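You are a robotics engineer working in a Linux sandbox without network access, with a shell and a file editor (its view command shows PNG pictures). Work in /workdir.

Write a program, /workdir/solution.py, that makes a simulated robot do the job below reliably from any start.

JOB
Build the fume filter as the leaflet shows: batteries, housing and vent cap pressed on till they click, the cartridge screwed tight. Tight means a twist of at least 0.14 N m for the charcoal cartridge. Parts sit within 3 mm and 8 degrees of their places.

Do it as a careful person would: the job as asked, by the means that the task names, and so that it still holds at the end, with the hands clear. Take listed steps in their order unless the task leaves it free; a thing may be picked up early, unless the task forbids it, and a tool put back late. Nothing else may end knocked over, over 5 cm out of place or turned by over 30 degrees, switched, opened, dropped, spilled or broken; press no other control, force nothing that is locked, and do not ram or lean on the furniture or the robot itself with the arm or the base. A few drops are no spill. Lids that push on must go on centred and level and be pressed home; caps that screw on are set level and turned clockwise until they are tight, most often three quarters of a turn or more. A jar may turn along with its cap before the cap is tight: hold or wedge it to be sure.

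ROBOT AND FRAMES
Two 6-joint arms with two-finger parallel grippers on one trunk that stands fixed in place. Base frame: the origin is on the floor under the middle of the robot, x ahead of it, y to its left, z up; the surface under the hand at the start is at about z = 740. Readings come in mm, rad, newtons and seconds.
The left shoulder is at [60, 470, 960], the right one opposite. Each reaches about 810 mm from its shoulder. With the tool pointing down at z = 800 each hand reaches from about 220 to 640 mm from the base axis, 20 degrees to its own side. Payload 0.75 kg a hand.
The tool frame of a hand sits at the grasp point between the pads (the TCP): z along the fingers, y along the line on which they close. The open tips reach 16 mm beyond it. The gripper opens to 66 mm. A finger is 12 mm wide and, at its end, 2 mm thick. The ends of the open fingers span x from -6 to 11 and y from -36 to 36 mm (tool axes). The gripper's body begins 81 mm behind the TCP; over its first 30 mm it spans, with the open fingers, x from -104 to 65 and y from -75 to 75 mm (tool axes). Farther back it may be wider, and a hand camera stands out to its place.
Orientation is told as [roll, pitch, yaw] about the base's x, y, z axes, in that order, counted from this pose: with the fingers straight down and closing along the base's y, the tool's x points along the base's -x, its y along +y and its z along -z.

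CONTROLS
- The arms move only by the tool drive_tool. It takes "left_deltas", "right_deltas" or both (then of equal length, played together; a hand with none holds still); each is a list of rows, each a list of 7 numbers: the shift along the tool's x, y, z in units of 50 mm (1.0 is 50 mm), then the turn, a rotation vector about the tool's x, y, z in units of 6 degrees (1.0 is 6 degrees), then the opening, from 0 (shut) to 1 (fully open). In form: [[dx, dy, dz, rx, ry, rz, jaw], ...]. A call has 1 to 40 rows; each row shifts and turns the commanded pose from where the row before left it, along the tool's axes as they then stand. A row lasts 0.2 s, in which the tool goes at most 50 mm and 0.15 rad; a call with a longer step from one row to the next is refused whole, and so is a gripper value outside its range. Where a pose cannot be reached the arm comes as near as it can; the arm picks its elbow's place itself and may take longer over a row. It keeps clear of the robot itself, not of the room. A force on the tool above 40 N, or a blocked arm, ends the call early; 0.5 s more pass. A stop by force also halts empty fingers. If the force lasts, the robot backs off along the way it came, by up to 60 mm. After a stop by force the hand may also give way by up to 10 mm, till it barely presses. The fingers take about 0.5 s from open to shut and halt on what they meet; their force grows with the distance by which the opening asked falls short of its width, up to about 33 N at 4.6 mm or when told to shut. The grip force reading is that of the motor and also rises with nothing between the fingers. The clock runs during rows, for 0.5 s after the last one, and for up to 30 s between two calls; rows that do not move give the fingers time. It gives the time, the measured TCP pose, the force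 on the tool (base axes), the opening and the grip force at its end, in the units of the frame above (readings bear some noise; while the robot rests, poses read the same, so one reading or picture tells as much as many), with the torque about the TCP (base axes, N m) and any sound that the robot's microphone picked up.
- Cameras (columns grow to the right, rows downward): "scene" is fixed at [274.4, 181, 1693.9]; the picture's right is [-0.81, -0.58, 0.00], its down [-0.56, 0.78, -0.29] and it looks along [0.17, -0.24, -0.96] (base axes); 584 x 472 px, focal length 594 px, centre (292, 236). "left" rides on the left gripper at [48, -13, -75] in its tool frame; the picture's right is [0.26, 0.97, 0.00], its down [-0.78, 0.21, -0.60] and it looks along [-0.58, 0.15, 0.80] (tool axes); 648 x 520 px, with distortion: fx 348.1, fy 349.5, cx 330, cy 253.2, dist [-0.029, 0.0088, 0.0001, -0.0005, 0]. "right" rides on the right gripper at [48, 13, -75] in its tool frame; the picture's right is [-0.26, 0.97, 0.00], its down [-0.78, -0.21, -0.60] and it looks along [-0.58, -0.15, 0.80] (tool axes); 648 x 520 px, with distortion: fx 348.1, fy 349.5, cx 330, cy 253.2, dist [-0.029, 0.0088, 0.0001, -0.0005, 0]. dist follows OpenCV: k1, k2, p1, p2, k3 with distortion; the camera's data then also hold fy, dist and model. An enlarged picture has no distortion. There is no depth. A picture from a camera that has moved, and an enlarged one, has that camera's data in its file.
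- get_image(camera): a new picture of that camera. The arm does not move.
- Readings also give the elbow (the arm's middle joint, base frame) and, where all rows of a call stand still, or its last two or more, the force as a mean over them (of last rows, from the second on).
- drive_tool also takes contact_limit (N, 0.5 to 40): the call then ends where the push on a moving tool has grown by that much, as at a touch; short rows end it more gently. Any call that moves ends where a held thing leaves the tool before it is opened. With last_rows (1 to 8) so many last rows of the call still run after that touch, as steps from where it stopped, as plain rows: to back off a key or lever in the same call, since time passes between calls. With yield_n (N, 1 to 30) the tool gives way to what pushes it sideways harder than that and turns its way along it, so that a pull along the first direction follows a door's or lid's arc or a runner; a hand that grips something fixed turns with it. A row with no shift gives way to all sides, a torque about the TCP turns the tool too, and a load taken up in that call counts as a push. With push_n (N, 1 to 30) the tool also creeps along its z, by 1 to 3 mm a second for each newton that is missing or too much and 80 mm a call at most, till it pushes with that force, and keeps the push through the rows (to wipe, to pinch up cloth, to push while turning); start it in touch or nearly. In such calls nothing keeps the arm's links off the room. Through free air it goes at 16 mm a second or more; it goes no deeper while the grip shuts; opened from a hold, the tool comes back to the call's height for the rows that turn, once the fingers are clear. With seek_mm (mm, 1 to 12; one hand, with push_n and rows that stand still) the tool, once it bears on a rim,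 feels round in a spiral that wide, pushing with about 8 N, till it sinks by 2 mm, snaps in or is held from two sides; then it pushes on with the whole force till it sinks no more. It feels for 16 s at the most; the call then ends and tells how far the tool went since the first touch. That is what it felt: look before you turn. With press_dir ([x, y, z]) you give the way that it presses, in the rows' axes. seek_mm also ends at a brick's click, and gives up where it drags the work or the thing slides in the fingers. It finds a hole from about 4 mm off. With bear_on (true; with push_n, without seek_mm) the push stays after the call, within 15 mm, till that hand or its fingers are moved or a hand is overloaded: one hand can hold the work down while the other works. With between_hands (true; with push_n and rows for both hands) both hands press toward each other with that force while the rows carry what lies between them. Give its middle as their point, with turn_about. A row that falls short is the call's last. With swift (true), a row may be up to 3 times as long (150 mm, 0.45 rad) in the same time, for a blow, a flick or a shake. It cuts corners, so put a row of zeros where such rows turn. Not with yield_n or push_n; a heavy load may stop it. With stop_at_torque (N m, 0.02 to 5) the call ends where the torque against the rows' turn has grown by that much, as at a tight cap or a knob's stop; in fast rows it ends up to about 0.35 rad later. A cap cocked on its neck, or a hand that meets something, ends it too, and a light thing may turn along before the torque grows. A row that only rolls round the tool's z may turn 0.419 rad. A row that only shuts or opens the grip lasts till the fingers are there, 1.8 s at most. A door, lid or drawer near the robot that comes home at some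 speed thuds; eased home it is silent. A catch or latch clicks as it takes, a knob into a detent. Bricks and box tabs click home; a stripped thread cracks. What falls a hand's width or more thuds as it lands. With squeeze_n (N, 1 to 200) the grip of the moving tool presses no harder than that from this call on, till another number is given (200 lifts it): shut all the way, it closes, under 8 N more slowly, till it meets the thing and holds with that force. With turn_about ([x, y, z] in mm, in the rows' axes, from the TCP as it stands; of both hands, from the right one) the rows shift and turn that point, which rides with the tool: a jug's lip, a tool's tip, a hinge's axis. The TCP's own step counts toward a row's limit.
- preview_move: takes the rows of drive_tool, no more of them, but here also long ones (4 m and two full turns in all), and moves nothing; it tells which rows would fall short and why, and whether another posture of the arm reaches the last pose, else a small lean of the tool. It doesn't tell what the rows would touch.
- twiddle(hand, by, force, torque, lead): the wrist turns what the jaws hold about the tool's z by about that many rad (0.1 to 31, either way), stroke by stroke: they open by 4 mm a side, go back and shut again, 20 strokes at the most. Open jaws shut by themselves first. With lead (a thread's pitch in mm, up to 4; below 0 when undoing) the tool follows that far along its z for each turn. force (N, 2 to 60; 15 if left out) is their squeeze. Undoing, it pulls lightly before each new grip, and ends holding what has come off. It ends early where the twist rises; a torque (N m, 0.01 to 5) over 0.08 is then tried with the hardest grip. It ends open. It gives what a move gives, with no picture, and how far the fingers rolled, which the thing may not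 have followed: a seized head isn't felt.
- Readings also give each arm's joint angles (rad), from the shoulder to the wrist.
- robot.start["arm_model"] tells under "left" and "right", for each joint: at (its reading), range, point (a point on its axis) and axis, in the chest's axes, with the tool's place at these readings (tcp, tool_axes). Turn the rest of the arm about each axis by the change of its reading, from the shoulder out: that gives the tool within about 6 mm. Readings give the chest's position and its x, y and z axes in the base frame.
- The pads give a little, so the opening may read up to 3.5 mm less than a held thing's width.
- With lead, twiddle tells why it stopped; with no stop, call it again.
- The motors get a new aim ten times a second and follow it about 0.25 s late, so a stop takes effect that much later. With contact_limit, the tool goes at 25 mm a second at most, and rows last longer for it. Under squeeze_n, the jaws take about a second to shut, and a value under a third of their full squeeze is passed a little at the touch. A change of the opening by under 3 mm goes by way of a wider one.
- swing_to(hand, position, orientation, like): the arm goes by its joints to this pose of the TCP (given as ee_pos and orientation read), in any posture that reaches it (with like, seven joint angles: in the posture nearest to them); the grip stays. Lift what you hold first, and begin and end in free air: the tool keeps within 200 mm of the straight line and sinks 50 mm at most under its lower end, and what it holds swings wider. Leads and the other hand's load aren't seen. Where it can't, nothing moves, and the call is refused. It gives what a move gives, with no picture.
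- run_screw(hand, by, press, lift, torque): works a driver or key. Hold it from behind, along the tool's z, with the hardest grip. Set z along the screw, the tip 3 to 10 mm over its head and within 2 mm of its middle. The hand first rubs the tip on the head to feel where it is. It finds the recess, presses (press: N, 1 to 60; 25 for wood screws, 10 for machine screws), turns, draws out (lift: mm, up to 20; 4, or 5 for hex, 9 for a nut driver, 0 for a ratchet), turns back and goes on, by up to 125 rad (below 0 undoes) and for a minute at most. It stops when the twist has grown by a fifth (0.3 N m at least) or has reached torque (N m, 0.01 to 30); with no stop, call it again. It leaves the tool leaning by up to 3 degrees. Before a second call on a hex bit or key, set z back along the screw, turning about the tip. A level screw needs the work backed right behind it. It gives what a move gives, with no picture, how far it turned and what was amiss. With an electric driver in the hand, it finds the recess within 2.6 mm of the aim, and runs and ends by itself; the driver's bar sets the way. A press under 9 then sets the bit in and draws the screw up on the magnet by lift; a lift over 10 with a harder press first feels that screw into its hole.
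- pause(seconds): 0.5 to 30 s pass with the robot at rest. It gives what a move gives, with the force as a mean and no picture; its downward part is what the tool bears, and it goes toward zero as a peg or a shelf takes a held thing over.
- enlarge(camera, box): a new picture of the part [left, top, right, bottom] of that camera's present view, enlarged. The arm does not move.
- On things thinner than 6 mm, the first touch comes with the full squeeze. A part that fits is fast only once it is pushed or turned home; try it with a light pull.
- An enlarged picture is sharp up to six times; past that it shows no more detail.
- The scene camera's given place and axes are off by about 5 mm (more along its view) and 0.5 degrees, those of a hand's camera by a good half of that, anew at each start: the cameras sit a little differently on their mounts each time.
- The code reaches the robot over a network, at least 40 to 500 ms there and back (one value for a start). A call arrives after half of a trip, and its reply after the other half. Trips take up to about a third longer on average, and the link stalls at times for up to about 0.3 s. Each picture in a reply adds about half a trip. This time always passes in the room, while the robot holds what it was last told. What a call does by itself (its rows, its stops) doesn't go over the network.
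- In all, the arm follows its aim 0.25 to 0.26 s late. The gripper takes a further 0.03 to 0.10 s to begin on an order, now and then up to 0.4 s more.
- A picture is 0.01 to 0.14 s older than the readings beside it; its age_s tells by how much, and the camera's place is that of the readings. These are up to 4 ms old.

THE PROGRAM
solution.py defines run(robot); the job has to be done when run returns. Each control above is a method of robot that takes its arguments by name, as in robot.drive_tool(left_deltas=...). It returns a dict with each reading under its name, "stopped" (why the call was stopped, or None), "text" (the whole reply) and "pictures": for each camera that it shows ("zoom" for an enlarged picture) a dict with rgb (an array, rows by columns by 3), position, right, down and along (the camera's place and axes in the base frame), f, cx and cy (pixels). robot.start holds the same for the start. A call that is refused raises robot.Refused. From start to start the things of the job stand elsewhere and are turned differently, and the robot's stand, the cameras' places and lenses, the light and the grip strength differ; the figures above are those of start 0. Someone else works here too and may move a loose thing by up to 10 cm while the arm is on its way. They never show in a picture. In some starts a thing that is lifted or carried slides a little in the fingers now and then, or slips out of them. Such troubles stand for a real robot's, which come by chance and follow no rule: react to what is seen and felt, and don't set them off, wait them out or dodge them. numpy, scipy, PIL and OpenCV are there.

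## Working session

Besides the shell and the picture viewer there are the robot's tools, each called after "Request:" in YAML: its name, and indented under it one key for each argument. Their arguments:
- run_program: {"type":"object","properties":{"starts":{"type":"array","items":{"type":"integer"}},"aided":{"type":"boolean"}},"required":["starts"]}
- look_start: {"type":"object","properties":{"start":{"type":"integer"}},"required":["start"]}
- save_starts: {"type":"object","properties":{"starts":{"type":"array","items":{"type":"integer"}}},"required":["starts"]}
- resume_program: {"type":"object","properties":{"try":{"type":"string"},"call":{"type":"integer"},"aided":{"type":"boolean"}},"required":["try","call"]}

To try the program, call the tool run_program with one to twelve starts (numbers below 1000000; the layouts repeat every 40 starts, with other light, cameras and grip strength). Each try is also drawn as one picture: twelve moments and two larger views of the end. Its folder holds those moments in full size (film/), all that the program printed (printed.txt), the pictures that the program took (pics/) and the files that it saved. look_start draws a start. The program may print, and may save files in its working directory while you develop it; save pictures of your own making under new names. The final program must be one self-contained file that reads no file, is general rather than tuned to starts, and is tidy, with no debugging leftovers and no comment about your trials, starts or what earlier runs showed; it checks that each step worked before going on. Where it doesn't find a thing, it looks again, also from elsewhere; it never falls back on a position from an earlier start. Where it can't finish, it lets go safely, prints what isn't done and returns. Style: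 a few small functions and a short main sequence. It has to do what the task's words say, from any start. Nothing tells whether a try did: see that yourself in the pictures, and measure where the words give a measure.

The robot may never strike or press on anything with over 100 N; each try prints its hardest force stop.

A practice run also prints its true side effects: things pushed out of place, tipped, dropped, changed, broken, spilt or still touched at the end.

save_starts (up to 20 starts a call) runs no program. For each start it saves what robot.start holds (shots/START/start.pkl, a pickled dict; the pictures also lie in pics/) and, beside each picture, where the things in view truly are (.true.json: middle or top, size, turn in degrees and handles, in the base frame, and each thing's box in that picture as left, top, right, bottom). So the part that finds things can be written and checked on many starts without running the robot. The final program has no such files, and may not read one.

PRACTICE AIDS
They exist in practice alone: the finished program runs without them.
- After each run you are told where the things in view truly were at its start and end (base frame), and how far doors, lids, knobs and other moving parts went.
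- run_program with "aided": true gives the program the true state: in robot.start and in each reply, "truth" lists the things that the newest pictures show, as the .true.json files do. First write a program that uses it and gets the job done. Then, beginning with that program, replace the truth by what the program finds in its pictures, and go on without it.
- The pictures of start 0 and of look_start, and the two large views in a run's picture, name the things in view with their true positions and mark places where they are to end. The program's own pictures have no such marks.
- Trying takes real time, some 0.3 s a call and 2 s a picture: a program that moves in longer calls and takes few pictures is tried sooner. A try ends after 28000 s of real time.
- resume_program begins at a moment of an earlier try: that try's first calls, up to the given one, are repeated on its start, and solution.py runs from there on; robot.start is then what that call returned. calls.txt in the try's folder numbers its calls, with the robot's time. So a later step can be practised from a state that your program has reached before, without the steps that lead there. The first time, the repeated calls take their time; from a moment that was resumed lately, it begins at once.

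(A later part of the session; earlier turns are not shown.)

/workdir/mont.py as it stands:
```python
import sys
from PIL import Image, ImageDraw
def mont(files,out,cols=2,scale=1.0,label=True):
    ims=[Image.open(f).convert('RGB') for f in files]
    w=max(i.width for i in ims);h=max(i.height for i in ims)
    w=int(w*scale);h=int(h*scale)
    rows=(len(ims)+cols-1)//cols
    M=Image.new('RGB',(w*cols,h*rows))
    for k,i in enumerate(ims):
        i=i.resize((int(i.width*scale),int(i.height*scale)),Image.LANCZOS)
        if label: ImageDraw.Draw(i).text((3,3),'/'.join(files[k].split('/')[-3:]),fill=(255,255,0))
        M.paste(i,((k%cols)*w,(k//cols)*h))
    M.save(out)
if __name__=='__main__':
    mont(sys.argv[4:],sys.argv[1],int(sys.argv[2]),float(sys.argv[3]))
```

View /workdir/m.png

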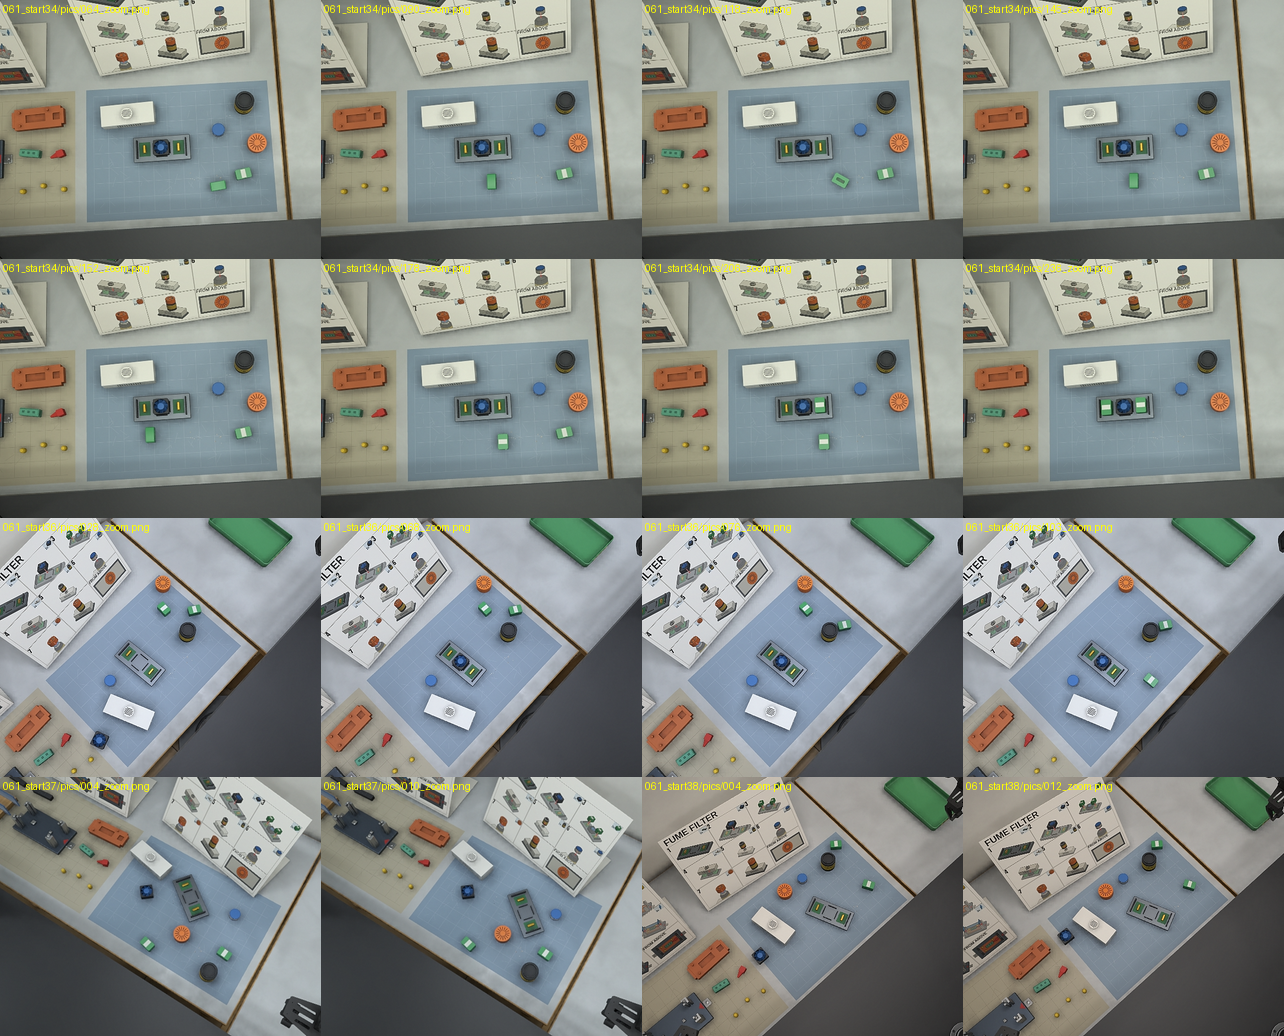

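Request:
run_program:
  starts: [143,60,61,64,65,66,67,68,74,76,77,79]

```text
start 143: the program ran to its end; ended at 908 s after 483 calls; force stops 0; side effects: none; picture: runs/062_start143/film.png
truly, at the start (base frame, mm): filter chassis middle [488.0, 8.0, 750.0], turned 140.0 degrees; filter fan middle [627.0, 33.0, 750.0], turned -88.0 degrees; dust filter middle [372.0, 172.0, 750.0], turned -22.0 degrees; battery pack middle [460.0, 148.0, 751.0], turned 103.0 degrees; battery pack middle [316.0, -88.0, 751.0], turned -118.0 degrees; filter housing middle [556.0, 193.0, 760.0], turned 113.0 degrees; charcoal cartridge middle [342.0, 99.0, 768.0], turned -36.0 degrees; vent cap middle [560.0, -123.0, 752.0], turned 168.0 degrees; locating cone middle [388.0, 337.0, 748.0], turned 90.0 degrees; locating cone middle [400.0, 391.0, 748.0], turned 90.0 degrees; pouring gate middle [480.0, 353.0, 749.0], turned -70.0 degrees; locating cone middle [388.0, 445.0, 748.0], turned 90.0 degrees; printed tram middle [488.0, 425.0, 751.0], turned -98.0 degrees
truly, at the end (base frame, mm): filter chassis middle [404.0, -46.0, 750.0], turned 140.0 degrees; dust filter middle [404.0, -46.0, 843.0], turned -12.0 degrees; filter housing middle [404.0, -46.0, 771.0], turned 140.0 degrees; charcoal cartridge middle [404.0, -46.0, 812.0], turned -45.0 degrees; vent cap middle [404.0, -46.0, 846.0], turned -176.0 degrees; locating cone middle [388.0, 445.0, 748.0], turned 90.0 degrees; locating cone middle [400.0, 391.0, 748.0], turned 90.0 degrees; locating cone middle [388.0, 337.0, 748.0], turned 90.0 degrees; printed tram middle [488.0, 425.0, 751.0], turned -98.0 degrees; pouring gate middle [480.0, 353.0, 749.0], turned -70.0 degrees; scrap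 tray middle [546.0, -555.0, 753.0], turned 0.0 degrees; parting bed middle [583.0, 405.0, 751.0], turned -87.0 degrees; short mould wall middle [369.0, 805.0, 773.0], turned -90.0 degrees; slotted block middle [438.0, 805.0, 749.0], turned -90.0 degrees
The fan is in place.
The battery is latched.
Trouble: the left arm fell short: stopped in row 7 (left hand): the held thing left the tool; the commanded pose is now the measured one
The battery is latched.
The housing is latched.
The cartridge is in place.
The cartridge bears a twist of 0.45 N m.
The dust filter is in place.
The vent cap is in place.
The vent cap is latched.
The fume filter is built.

start 60: the program ran to its end; ended at 847 s after 419 calls; force stops 0; side effects: none; picture: runs/062_start60/film.png
truly, at the start (base frame, mm): filter chassis middle [475.0, 55.0, 750.0], turned -174.0 degrees; filter fan middle [485.0, -41.0, 750.0], turned 159.0 degrees; dust filter middle [321.0, 162.0, 750.0], turned 85.0 degrees; battery pack middle [268.0, -216.0, 751.0], turned -176.0 degrees; battery pack middle [556.0, -102.0, 751.0], turned 149.0 degrees; filter housing middle [458.0, 193.0, 760.0], turned 97.0 degrees; charcoal cartridge middle [387.0, -59.0, 768.0], turned 134.0 degrees; vent cap middle [434.0, -155.0, 752.0], turned 14.0 degrees; locating cone middle [338.0, 287.0, 748.0], turned 90.0 degrees; pouring gate middle [430.0, 303.0, 749.0], turned -70.0 degrees; locating cone middle [350.0, 341.0, 748.0], turned 90.0 degrees; locating cone middle [338.0, 395.0, 748.0], turned 90.0 degrees; printed tram middle [438.0, 375.0, 751.0], turned -98.0 degrees; parting bed middle [533.0, 355.0, 751.0], turned -87.0 degrees; filter leaflet middle [721.0, 39.0, 873.0], turned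 -85.0 degrees
truly, at the end (base frame, mm): filter chassis middle [387.0, 58.0, 750.0], turned -175.0 degrees; filter housing middle [387.0, 58.0, 771.0], turned -175.0 degrees; charcoal cartridge middle [387.0, 58.0, 812.0], turned 143.0 degrees; vent cap middle [387.0, 58.0, 846.0], turned 28.0 degrees; locating cone middle [338.0, 395.0, 748.0], turned 90.0 degrees; locating cone middle [350.0, 341.0, 748.0], turned 90.0 degrees; printed tram middle [438.0, 375.0, 751.0], turned -98.0 degrees; locating cone middle [338.0, 287.0, 748.0], turned 90.0 degrees; pouring gate middle [430.0, 303.0, 749.0], turned -70.0 degrees; scrap tray middle [496.0, -605.0, 753.0], turned 0.0 degrees; parting bed middle [533.0, 355.0, 751.0], turned -87.0 degrees
The fan is in place.
The battery is latched.
Trouble: the battery is not where it was
The battery is latched.
The housing is latched.
The cartridge is in place.
The cartridge bears a twist of 0.42 N m.
The dust filter is in place.
The vent cap is in place.
The vent cap is latched.
The fume filter is built.

start 61: the program ran to its end; ended at 635 s after 354 calls; force stops 0; side effects: none; picture: runs/062_start61/film.png
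truly, at the start (base frame, mm): filter chassis middle [422.0, -63.0, 750.0], turned 78.0 degrees; filter fan middle [288.0, 30.0, 750.0], turned -124.0 degrees; dust filter middle [340.0, 161.0, 750.0], turned 51.0 degrees; battery pack middle [531.0, -159.0, 751.0], turned 150.0 degrees; battery pack middle [597.0, -221.0, 751.0], turned 76.0 degrees; filter housing middle [539.0, 174.0, 760.0], turned -114.0 degrees; charcoal cartridge middle [317.0, -103.0, 768.0], turned -61.0 degrees; vent cap middle [527.0, -41.0, 752.0], turned 87.0 degrees; locating cone middle [338.0, 287.0, 748.0], turned 90.0 degrees; locating cone middle [350.0, 341.0, 748.0], turned 90.0 degrees
truly, at the end (base frame, mm): filter chassis middle [422.0, -64.0, 750.0], turned 78.0 degrees; dust filter middle [422.0, -64.0, 843.0], turned 84.0 degrees; filter housing middle [422.0, -64.0, 771.0], turned -102.0 degrees; charcoal cartridge middle [422.0, -64.0, 812.0], turned -50.0 degrees; vent cap middle [422.0, -64.0, 846.0], turned 55.0 degrees; locating cone middle [338.0, 395.0, 748.0], turned 90.0 degrees; locating cone middle [350.0, 341.0, 748.0], turned 90.0 degrees; printed tram middle [438.0, 375.0, 751.0], turned -98.0 degrees; locating cone middle [338.0, 287.0, 748.0], turned 90.0 degrees; pouring gate middle [430.0, 303.0, 749.0], turned -70.0 degrees; scrap tray middle [496.0, -605.0, 753.0], turned 0.0 degrees; parting bed middle [533.0, 355.0, 751.0], turned -87.0 degrees; thumb nut middle [436.0, -815.0, 794.0], turned -90.0 degrees
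The fan is in place.
The battery is latched.
The battery is latched.
The housing is latched.
The cartridge is in place.
The cartridge bears a twist of 0.36 N m.
The dust filter is in place.
The vent cap is in place.
The vent cap is latched.
The fume filter is built.

start 64: the program ran to its end; ended at 600 s after 341 calls; force stops 0; side effects: none; picture: runs/062_start64/film.png
truly, at the start (base frame, mm): filter chassis middle [410.0, 30.0, 750.0], turned -101.0 degrees; filter fan middle [415.0, -119.0, 750.0], turned -80.0 degrees; dust filter middle [317.0, 222.0, 750.0], turned -68.0 degrees; battery pack middle [323.0, -59.0, 751.0], turned -147.0 degrees; battery pack middle [369.0, -189.0, 751.0], turned 91.0 degrees; filter housing middle [466.0, 233.0, 760.0], turned 56.0 degrees; charcoal cartridge middle [508.0, -160.0, 768.0], turned 168.0 degrees; vent cap middle [517.0, 35.0, 752.0], turned -6.0 degrees; locating cone middle [288.0, 337.0, 748.0], turned 90.0 degrees; pouring gate middle [380.0, 353.0, 749.0], turned -70.0 degrees; locating cone middle [300.0, 391.0, 748.0], turned 90.0 degrees; filter leaflet middle [693.0, -6.0, 873.0], turned -96.0 degrees; scrap tray middle [446.0, -555.0, 753.0], turned 0.0 degrees; printed tram middle [388.0, 425.0, 751.0], turned -98.0 degrees; parting bed middle [483.0, 405.0, 751.0], turned -87.0 degrees; locating cone middle [288.0, 445.0, 748.0], turned 90.0 degrees
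truly, at the end (base frame, mm): filter chassis middle [406.0, 34.0, 750.0], turned -103.0 degrees; filter housing middle [406.0, 34.0, 771.0], turned -103.0 degrees; charcoal cartridge middle [406.0, 34.0, 812.0], turned -157.0 degrees; vent cap middle [406.0, 34.0, 846.0], turned 10.0 degrees; locating cone middle [288.0, 445.0, 748.0], turned 90.0 degrees; locating cone middle [300.0, 391.0, 748.0], turned 90.0 degrees; printed tram middle [388.0, 425.0, 751.0], turned -98.0 degrees; locating cone middle [288.0, 337.0, 748.0], turned 90.0 degrees; pouring gate middle [380.0, 353.0, 749.0], turned -70.0 degrees; scrap tray middle [446.0, -555.0, 753.0], turned 0.0 degrees; parting bed middle [483.0, 405.0, 751.0], turned -87.0 degrees; thumb nut middle [386.0, -765.0, 794.0], turned -90.0 degrees; mould leaflet middle [667.0, 600.0, 873.0], turned -90.0 degrees; vat wall middle [386.0, -855.0, 780.0], turned -90.0 degrees
The fan is in place.
The battery is latched.
The battery is latched.
The housing is latched.
The cartridge is in place.
The cartridge bears a twist of 0.45 N m.
The dust filter is in place.
The vent cap is in place.
The vent cap is latched.
The fume filter is built.

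start 65: the program ran to its end; ended at 745 s after 425 calls; force stops 0; side effects: none; picture: runs/062_start65/film.png
truly, at the start (base frame, mm): filter chassis middle [468.0, -70.0, 750.0], turned -90.0 degrees; filter fan middle [563.0, -46.0, 750.0], turned 139.0 degrees; dust filter middle [472.0, 75.0, 750.0], turned -124.0 degrees; battery pack middle [396.0, -75.0, 751.0], turned -29.0 degrees; battery pack middle [470.0, -227.0, 751.0], turned 58.0 degrees; filter housing middle [548.0, 133.0, 760.0], turned -86.0 degrees; charcoal cartridge middle [569.0, -160.0, 768.0], turned 139.0 degrees; vent cap middle [316.0, -193.0, 752.0], turned -39.0 degrees; locating cone middle [388.0, 237.0, 748.0], turned 90.0 degrees; pouring gate middle [480.0, 253.0, 749.0], turned -70.0 degrees; locating cone middle [400.0, 291.0, 748.0], turned 90.0 degrees; locating cone middle [388.0, 345.0, 748.0], turned 90.0 degrees; printed tram middle [488.0, 325.0, 751.0], turned -98.0 degrees; parting bed middle [583.0, 305.0, 751.0], turned -87.0 degrees
truly, at the end (base frame, mm): filter chassis middle [464.0, -112.0, 750.0], turned -91.0 degrees; dust filter middle [464.0, -112.0, 843.0], turned -172.0 degrees; filter housing middle [464.0, -112.0, 771.0], turned -91.0 degrees; charcoal cartridge middle [464.0, -112.0, 812.0], turned 157.0 degrees; vent cap middle [464.0, -112.0, 846.0], turned -46.0 degrees; locating cone middle [388.0, 345.0, 748.0], turned 90.0 degrees; locating cone middle [400.0, 291.0, 748.0], turned 90.0 degrees; printed tram middle [488.0, 325.0, 751.0], turned -98.0 degrees; locating cone middle [388.0, 237.0, 748.0], turned 90.0 degrees; pouring gate middle [480.0, 253.0, 749.0], turned -70.0 degrees; scrap tray middle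 [546.0, -655.0, 753.0], turned 0.0 degrees; parting bed middle [583.0, 305.0, 751.0], turned -87.0 degrees
The fan is in place.
The battery is latched.
The battery is latched.
The housing is latched.
The cartridge is in place.
The cartridge bears a twist of 0.61 N m.
The dust filter is in place.
The vent cap is in place.
The vent cap is latched.
The fume filter is built.

start 66: the program ran to its end; ended at 691 s after 379 calls; force stops 0; side effects: none; picture: runs/062_start66/film.png
truly, at the start (base frame, mm): filter chassis middle [409.0, 8.0, 750.0], turned -87.0 degrees; filter fan middle [474.0, 131.0, 750.0], turned -53.0 degrees; dust filter middle [398.0, -138.0, 750.0], turned -153.0 degrees; battery pack middle [480.0, -122.0, 751.0], turned 139.0 degrees; battery pack middle [563.0, -165.0, 751.0], turned -46.0 degrees; filter housing middle [560.0, 55.0, 760.0], turned 78.0 degrees; charcoal cartridge middle [297.0, -175.0, 768.0], turned 177.0 degrees; vent cap middle [553.0, -87.0, 752.0], turned 69.0 degrees; scrap tray middle [496.0, -605.0, 753.0], turned 0.0 degrees; locating cone middle [338.0, 287.0, 748.0], turned 90.0 degrees; pouring gate middle [430.0, 303.0, 749.0], turned -70.0 degrees; locating cone middle [350.0, 341.0, 748.0], turned 90.0 degrees; filter leaflet middle [741.0, -63.0, 873.0], turned -93.0 degrees; locating cone middle [338.0, 395.0, 748.0], turned 90.0 degrees
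truly, at the end (base frame, mm): filter chassis middle [368.0, -26.0, 750.0], turned -88.0 degrees; dust filter middle [369.0, -26.0, 843.0], turned 165.0 degrees; filter housing middle [368.0, -26.0, 771.0], turned 92.0 degrees; charcoal cartridge middle [368.0, -26.0, 812.0], turned -178.0 degrees; vent cap middle [368.0, -26.0, 846.0], turned 92.0 degrees; locating cone middle [338.0, 395.0, 748.0], turned 90.0 degrees; locating cone middle [350.0, 341.0, 748.0], turned 90.0 degrees; printed tram middle [438.0, 375.0, 751.0], turned -98.0 degrees; locating cone middle [338.0, 287.0, 748.0], turned 90.0 degrees; pouring gate middle [430.0, 303.0, 749.0], turned -70.0 degrees; scrap tray middle [496.0, -605.0, 753.0], turned 0.0 degrees; parting bed middle [533.0, 355.0, 751.0], turned -87.0 degrees; long mould wall middle [411.0, 755.0, 773.0], turned -90.0 degrees; slotted block middle [388.0, 755.0, 749.0], turned -90.0 degrees; long mould wall middle [457.0, 755.0, 773.0], turned -90.0 degrees; thumb nut middle [436.0, -815.0, 794.0], turned -90.0 degrees
The fan is in place.
The battery is latched.
The battery is latched.
The housing is latched.
The cartridge is in place.
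The cartridge bears a twist of 0.44 N m.
The dust filter is in place.
The vent cap is in place.
The vent cap is latched.
The fume filter is built.

start 67: the program ran to its end; ended at 723 s after 350 calls; force stops 0; side effects: none; picture: runs/062_start67/film.png
truly, at the start (base frame, mm): filter chassis middle [459.0, 95.0, 750.0], turned -104.0 degrees; filter fan middle [293.0, 152.0, 750.0], turned 173.0 degrees; dust filter middle [302.0, 268.0, 750.0], turned 44.0 degrees; battery pack middle [316.0, -2.0, 751.0], turned -20.0 degrees; battery pack middle [604.0, 126.0, 751.0], turned -16.0 degrees; filter housing middle [465.0, 278.0, 760.0], turned -2.0 degrees; charcoal cartridge middle [446.0, -85.0, 768.0], turned -91.0 degrees; vent cap middle [279.0, -94.0, 752.0], turned -137.0 degrees; pouring gate middle [430.0, 403.0, 749.0], turned -70.0 degrees; locating cone middle [338.0, 387.0, 748.0], turned 90.0 degrees; locating cone middle [350.0, 441.0, 748.0], turned 90.0 degrees; printed tram middle [438.0, 475.0, 751.0], turned -98.0 degrees; parting bed middle [533.0, 455.0, 751.0], turned -87.0 degrees; locating cone middle [338.0, 495.0, 748.0], turned 90.0 degrees; filter leaflet middle [754.0, 79.0, 873.0], turned -92.0 degrees
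truly, at the end (base frame, mm): filter chassis middle [458.0, 96.0, 750.0], turned -104.0 degrees; filter housing middle [458.0, 96.0, 771.0], turned -104.0 degrees; charcoal cartridge middle [458.0, 96.0, 812.0], turned -60.0 degrees; vent cap middle [458.0, 96.0, 846.0], turned -107.0 degrees; locating cone middle [338.0, 495.0, 748.0], turned 90.0 degrees; locating cone middle [350.0, 441.0, 748.0], turned 90.0 degrees; locating cone middle [338.0, 387.0, 748.0], turned 90.0 degrees; printed tram middle [438.0, 475.0, 751.0], turned -98.0 degrees; pouring gate middle [430.0, 403.0, 749.0], turned -70.0 degrees; scrap tray middle [496.0, -505.0, 753.0], turned 0.0 degrees; thumb nut middle [436.0, -715.0, 794.0], turned -90.0 degrees; parting bed middle [533.0, 455.0, 751.0], turned -87.0 degrees; vat wall middle [436.0, -805.0, 780.0], turned -90.0 degrees; seal frame middle [436.0, -805.0, 762.0], turned -90.0 degrees; new film middle [436.0, -805.0, 753.0], turned -90.0 degrees; vat foot middle [436.0, -805.0, 765.0], turned -90.0 degrees
The fan is in place.
The battery is latched.
The battery is latched.
The housing is latched.
The cartridge is in place.
The cartridge bears a twist of 0.49 N m.
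The dust filter is in place.
The vent cap is in place.
The vent cap is latched.
The fume filter is built.

start 68: the program ran to its end; ended at 565 s after 331 calls; force stops 0; side effects: none; picture: runs/062_start68/film.png
truly, at the start (base frame, mm): filter chassis middle [405.0, 66.0, 750.0], turned -88.0 degrees; filter fan middle [501.0, 230.0, 750.0], turned -72.0 degrees; dust filter middle [369.0, 245.0, 750.0], turned -96.0 degrees; battery pack middle [495.0, -123.0, 751.0], turned -146.0 degrees; battery pack middle [312.0, 173.0, 751.0], turned -153.0 degrees; filter housing middle [536.0, 10.0, 760.0], turned 40.0 degrees; charcoal cartridge middle [294.0, -26.0, 768.0], turned 140.0 degrees; vent cap middle [376.0, -153.0, 752.0], turned -21.0 degrees; pouring gate middle [430.0, 403.0, 749.0], turned -70.0 degrees; locating cone middle [338.0, 387.0, 748.0], turned 90.0 degrees; locating cone middle [350.0, 441.0, 748.0], turned 90.0 degrees; printed tram middle [438.0, 475.0, 751.0], turned -98.0 degrees; parting bed middle [533.0, 455.0, 751.0], turned -87.0 degrees; locating cone middle [338.0, 495.0, 748.0], turned 90.0 degrees; filter leaflet middle [730.0, 135.0, 873.0], turned -93.0 degrees
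truly, at the end (base frame, mm): filter chassis middle [403.0, 67.0, 750.0], turned -90.0 degrees; filter housing middle [403.0, 67.0, 771.0], turned 90.0 degrees; charcoal cartridge middle [403.0, 67.0, 812.0], turned 166.0 degrees; vent cap middle [403.0, 67.0, 846.0], turned 45.0 degrees; locating cone middle [350.0, 441.0, 748.0], turned 90.0 degrees; locating cone middle [338.0, 495.0, 748.0], turned 90.0 degrees; locating cone middle [338.0, 387.0, 748.0], turned 90.0 degrees; printed tram middle [438.0, 475.0, 751.0], turned -98.0 degrees; pouring gate middle [430.0, 403.0, 749.0], turned -70.0 degrees; scrap tray middle [496.0, -505.0, 753.0], turned 0.0 degrees; parting bed middle [533.0, 455.0, 751.0], turned -87.0 degrees; vat wall middle [436.0, -805.0, 780.0], turned -90.0 degrees; seal frame middle [436.0, -805.0, 762.0], turned -90.0 degrees; new film middle [436.0, -805.0, 753.0], turned -90.0 degrees; vat foot middle [436.0, -805.0, 765.0], turned -90.0 degrees
The fan is in place.
The battery is latched.
The battery is latched.
The housing is latched.
The cartridge is in place.
The cartridge bears a twist of 0.65 N m.
The dust filter is in place.
The vent cap is in place.
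The vent cap is latched.
The fume filter is built.

start 74: the program ran to its end; ended at 654 s after 385 calls; force stops 0; side effects: none; picture: runs/062_start74/film.png
truly, at the start (base frame, mm): filter chassis middle [382.0, 25.0, 750.0], turned 91.0 degrees; filter fan middle [295.0, 89.0, 750.0], turned 157.0 degrees; dust filter middle [423.0, -128.0, 750.0], turned -165.0 degrees; battery pack middle [286.0, -127.0, 751.0], turned -116.0 degrees; battery pack middle [302.0, -186.0, 751.0], turned 9.0 degrees; filter housing middle [476.0, 111.0, 760.0], turned -87.0 degrees; charcoal cartridge middle [489.0, -200.0, 768.0], turned -40.0 degrees; vent cap middle [381.0, -227.0, 752.0], turned 71.0 degrees; locating cone middle [288.0, 287.0, 748.0], turned 90.0 degrees; pouring gate middle [380.0, 303.0, 749.0], turned -70.0 degrees; locating cone middle [300.0, 341.0, 748.0], turned 90.0 degrees; printed tram middle [388.0, 375.0, 751.0], turned -98.0 degrees
truly, at the end (base frame, mm): filter chassis middle [378.0, 29.0, 750.0], turned 88.0 degrees; filter housing middle [378.0, 29.0, 771.0], turned -92.0 degrees; charcoal cartridge middle [378.0, 29.0, 812.0], turned -36.0 degrees; vent cap middle [378.0, 29.0, 846.0], turned 88.0 degrees; locating cone middle [288.0, 395.0, 748.0], turned 90.0 degrees; locating cone middle [300.0, 341.0, 748.0], turned 90.0 degrees; printed tram middle [388.0, 375.0, 751.0], turned -98.0 degrees; locating cone middle [288.0, 287.0, 748.0], turned 90.0 degrees; pouring gate middle [380.0, 303.0, 749.0], turned -70.0 degrees; scrap tray middle [446.0, -605.0, 753.0], turned 0.0 degrees; parting bed middle [483.0, 355.0, 751.0], turned -87.0 degrees; thumb nut middle [386.0, -815.0, 794.0],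 turned -90.0 degrees; mould leaflet middle [667.0, 550.0, 873.0], turned -90.0 degrees
The fan is in place.
The battery is latched.
The battery is latched.
The housing is latched.
The cartridge is in place.
The cartridge bears a twist of 0.37 N m.
The dust filter is in place.
The vent cap is in place.
The vent cap is latched.
The fume filter is built.

start 76: the program ran to its end; ended at 699 s after 387 calls; force stops 0; side effects: none; picture: runs/062_start76/film.png
truly, at the start (base frame, mm): filter chassis middle [467.0, 48.0, 750.0], turned -176.0 degrees; filter fan middle [358.0, 333.0, 750.0], turned 20.0 degrees; dust filter middle [462.0, 193.0, 750.0], turned 4.0 degrees; battery pack middle [506.0, -88.0, 751.0], turned -94.0 degrees; battery pack middle [433.0, -152.0, 751.0], turned 147.0 degrees; filter housing middle [353.0, 218.0, 760.0], turned -158.0 degrees; charcoal cartridge middle [396.0, -78.0, 768.0], turned 33.0 degrees; vent cap middle [569.0, -149.0, 752.0], turned -1.0 degrees; locating cone middle [338.0, 387.0, 748.0], turned 90.0 degrees; pouring gate middle [430.0, 403.0, 749.0], turned -70.0 degrees; locating cone middle [350.0, 441.0, 748.0], turned 90.0 degrees; printed tram middle [438.0, 475.0, 751.0], turned -98.0 degrees; locating cone middle [338.0, 495.0, 748.0], turned 90.0 degrees
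truly, at the end (base frame, mm): filter chassis middle [437.0, 90.0, 750.0], turned -176.0 degrees; filter housing middle [437.0, 90.0, 771.0], turned -176.0 degrees; charcoal cartridge middle [437.0, 90.0, 812.0], turned 84.0 degrees; vent cap middle [437.0, 90.0, 846.0], turned 49.0 degrees; locating cone middle [350.0, 441.0, 748.0], turned 90.0 degrees; locating cone middle [338.0, 387.0, 748.0], turned 90.0 degrees; printed tram middle [438.0, 475.0, 751.0], turned -98.0 degrees; scrap tray middle [496.0, -505.0, 753.0], turned 0.0 degrees; pouring gate middle [430.0, 403.0, 749.0], turned -70.0 degrees; thumb nut middle [436.0, -715.0, 794.0], turned -90.0 degrees; parting bed middle [533.0, 455.0, 751.0], turned -87.0 degrees; vat wall middle [436.0, -805.0, 780.0], turned -90.0 degrees; seal frame middle [436.0, -805.0, 762.0], turned -90.0 degrees; new film middle [436.0, -805.0, 753.0], turned -90.0 degrees; vat foot middle [436.0, -805.0, 765.0], turned -90.0 degrees
The fan is in place.
The battery is latched.
The battery is latched.
The housing is latched.
The cartridge is in place.
The cartridge bears a twist of 0.54 N m.
The dust filter is in place.
The vent cap is in place.
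The vent cap is latched.
The fume filter is built.

start 77: the program ran to its end; ended at 616 s after 353 calls; force stops 0; side effects: none; picture: runs/062_start77/film.png
truly, at the start (base frame, mm): filter chassis middle [477.0, -59.0, 750.0], turned 53.0 degrees; filter fan middle [418.0, 70.0, 750.0], turned -140.0 degrees; dust filter middle [499.0, -207.0, 750.0], turned -160.0 degrees; battery pack middle [276.0, -29.0, 751.0], turned 168.0 degrees; battery pack middle [372.0, -240.0, 751.0], turned 175.0 degrees; filter housing middle [520.0, 119.0, 760.0], turned 78.0 degrees; charcoal cartridge middle [297.0, -228.0, 768.0], turned -128.0 degrees; vent cap middle [357.0, -101.0, 752.0], turned 78.0 degrees; scrap tray middle [496.0, -655.0, 753.0], turned 0.0 degrees; locating cone middle [338.0, 237.0, 748.0], turned 90.0 degrees; pouring gate middle [430.0, 253.0, 749.0], turned -70.0 degrees; locating cone middle [350.0, 291.0, 748.0], turned 90.0 degrees
truly, at the end (base frame, mm): filter chassis middle [447.0, -118.0, 750.0], turned 52.0 degrees; filter fan middle [447.0, -118.0, 761.0], turned -128.0 degrees; battery pack middle [475.0, -82.0, 762.0], turned -129.0 degrees; battery pack middle [419.0, -153.0, 762.0], turned -128.0 degrees; filter housing middle [447.0, -118.0, 771.0], turned 52.0 degrees; charcoal cartridge middle [447.0, -118.0, 812.0], turned -126.0 degrees; vent cap middle [447.0, -118.0, 846.0], turned 142.0 degrees; locating cone middle [338.0, 345.0, 748.0], turned 90.0 degrees; locating cone middle [350.0, 291.0, 748.0], turned 90.0 degrees; printed tram middle [438.0, 325.0, 751.0], turned -98.0 degrees; locating cone middle [338.0, 237.0, 748.0], turned 90.0 degrees; long mould wall middle [411.0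, 705.0, 773.0], turned -90.0 degrees; slotted block middle [388.0, 705.0, 749.0], turned -90.0 degrees; pouring gate middle [430.0, 253.0, 749.0], turned -70.0 degrees; long mould wall middle [457.0, 705.0, 773.0], turned -90.0 degrees; scrap tray middle [496.0, -655.0, 753.0], turned 0.0 degrees
The fan is in place.
The battery is latched.
The battery is latched.
The housing is latched.
The cartridge is in place.
The cartridge bears a twist of 0.36 N m.
The dust filter is in place.
The vent cap is in place.
The vent cap is latched.
The fume filter is built.

start 79: the program ran to its end; ended at 665 s after 363 calls; force stops 0; side effects: none; picture: runs/062_start79/film.png
truly, at the start (base frame, mm): filter chassis middle [395.0, 52.0, 750.0], turned 113.0 degrees; filter fan middle [374.0, 218.0, 750.0], turned 166.0 degrees; dust filter middle [444.0, -78.0, 750.0], turned -180.0 degrees; battery pack middle [563.0, -92.0, 751.0], turned 103.0 degrees; battery pack middle [561.0, -192.0, 751.0], turned 5.0 degrees; filter housing middle [520.0, 196.0, 760.0], turned 78.0 degrees; charcoal cartridge middle [614.0, 72.0, 768.0], turned -10.0 degrees; vent cap middle [559.0, -16.0, 752.0], turned 78.0 degrees; scrap tray middle [546.0, -555.0, 753.0], turned 0.0 degrees; locating cone middle [388.0, 337.0, 748.0], turned 90.0 degrees; locating cone middle [400.0, 391.0, 748.0], turned 90.0 degrees
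truly, at the end (base frame, mm): filter chassis middle [393.0, 53.0, 750.0], turned 112.0 degrees; filter housing middle [393.0, 53.0, 771.0], turned 112.0 degrees; charcoal cartridge middle [393.0, 53.0, 812.0], turned -57.0 degrees; vent cap middle [393.0, 53.0, 846.0], turned 112.0 degrees; locating cone middle [388.0, 445.0, 748.0], turned 90.0 degrees; locating cone middle [400.0, 391.0, 748.0], turned 90.0 degrees; locating cone middle [388.0, 337.0, 748.0], turned 90.0 degrees; printed tram middle [488.0, 425.0, 751.0], turned -98.0 degrees; pouring gate middle [480.0, 353.0, 749.0], turned -70.0 degrees; scrap tray middle [546.0, -555.0, 753.0], turned 0.0 degrees; parting bed middle [583.0, 405.0, 751.0], turned -87.0 degrees; thumb nut middle [486.0, -765.0, 794.0], turned -90.0 degrees
The fan is in place.
The battery is latched.
The battery is latched.
The housing is latched.
The cartridge is in place.
The cartridge bears a twist of 0.39 N m.
The dust filter is in place.
The vent cap is in place.
The vent cap is latched.
The fume filter is built.
```

```bash
cd /workdir; cmp solution.py runs/062_start79/solution.py && echo "solution.py is the tried file"; python - <<'E'
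import glob
from PIL import Image, ImageDraw
ims=[]
for s in (143,60,61,64,65,66,67,68,74,76,77,79):
    f=sorted(glob.glob(f'runs/062_start{s}/film/*.png'))[-1]
    i=Image.open(f).convert('RGB'); ImageDraw.Draw(i).text((5,5),f'start {s}',fill=(255,0,0)); ims.append(i)
w,h=ims[0].size
M=Image.new('RGB',(w*4,h*3))
for k,i in enumerate(ims): M.paste(i,((k%4)*w,(k//4)*h))
M.resize((1900,int(1900*M.height/M.width)),Image.LANCZOS).save('ends062.png')
E
python mont.py m.png 4 0.55 $(ls runs/062_start143/pics/*zoom.png | sed -n 4,11p) $(ls runs/062_start60/pics/*zoom.png | sed -n 3,6p)
grep -h "twist" runs/06[12]_start*/printed.txt | sort | sed -n '1p;$p'; grep -H "Trouble\|Not done" runs/06[12]_start*/printed.txt | cut -c1-150; grep -c -i "debug\|truth\|pickle\|#D" solution.py
```

```text
solution.py is the tried file
The cartridge bears a twist of 0.36 N m.
The cartridge bears a twist of 0.65 N m.
runs/061_start34/printed.txt:Trouble: the right arm fell short: stopped in row 6 (right hand): the held thing left the tool; the commanded pose is now
runs/061_start34/printed.txt:Trouble: the battery is not where it was
runs/061_start36/printed.txt:Trouble: the battery is not where it was
runs/061_start37/printed.txt:Trouble: the chassis is not where it was
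runs/061_start38/printed.txt:Trouble: the fan is not where it was
runs/062_start143/printed.txt:Trouble: the left arm fell short: stopped in row 7 (left hand): the held thing left the tool; the commanded pose is now 
runs/062_start60/printed.txt:Trouble: the battery is not where it was
0
```

View /workdir/ends062.png

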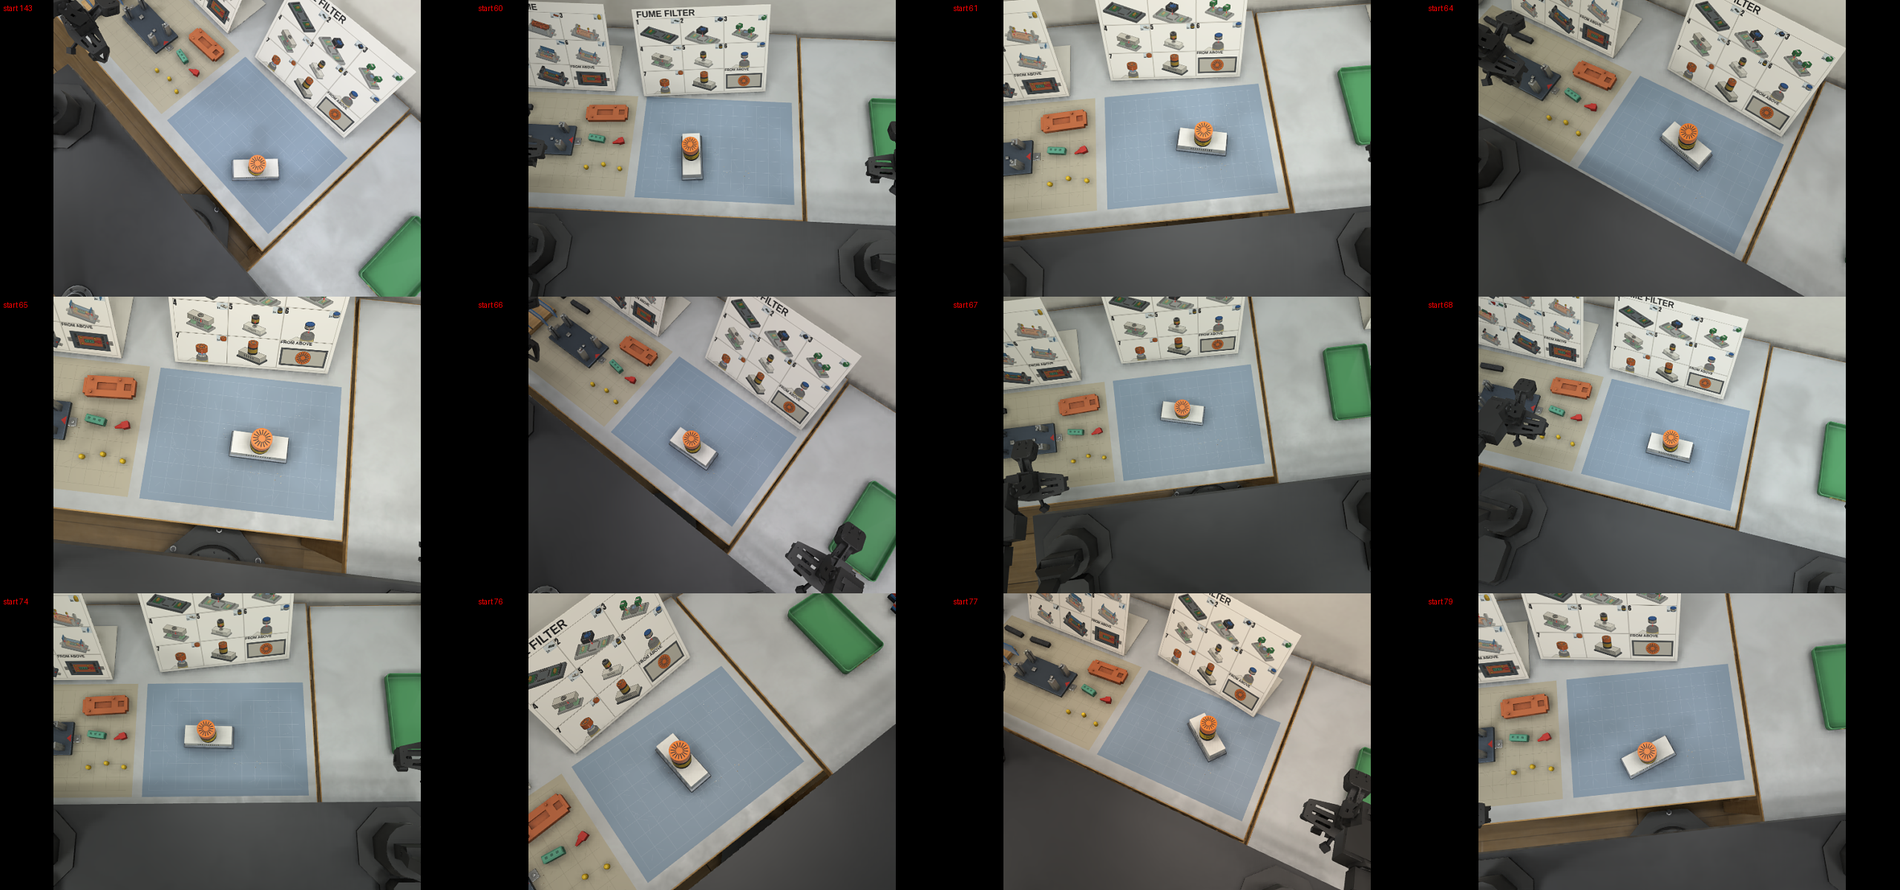

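View /workdir/m.png

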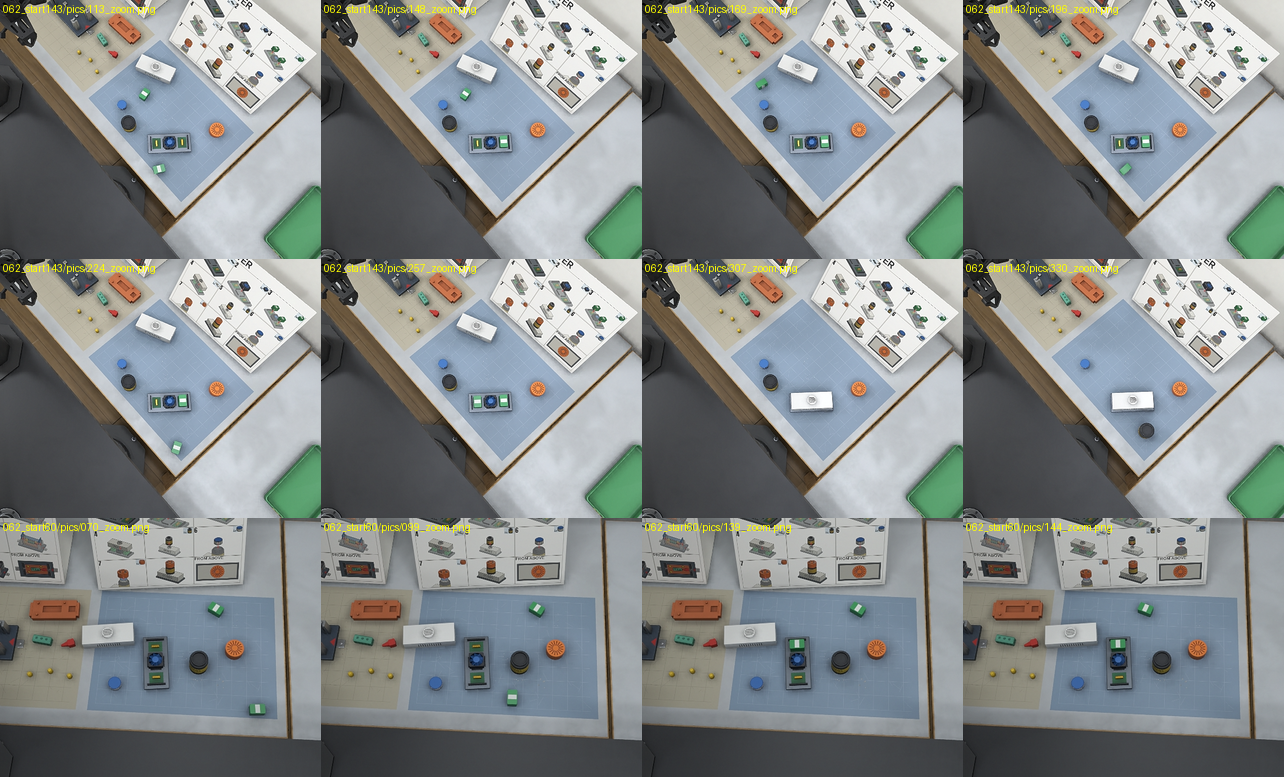

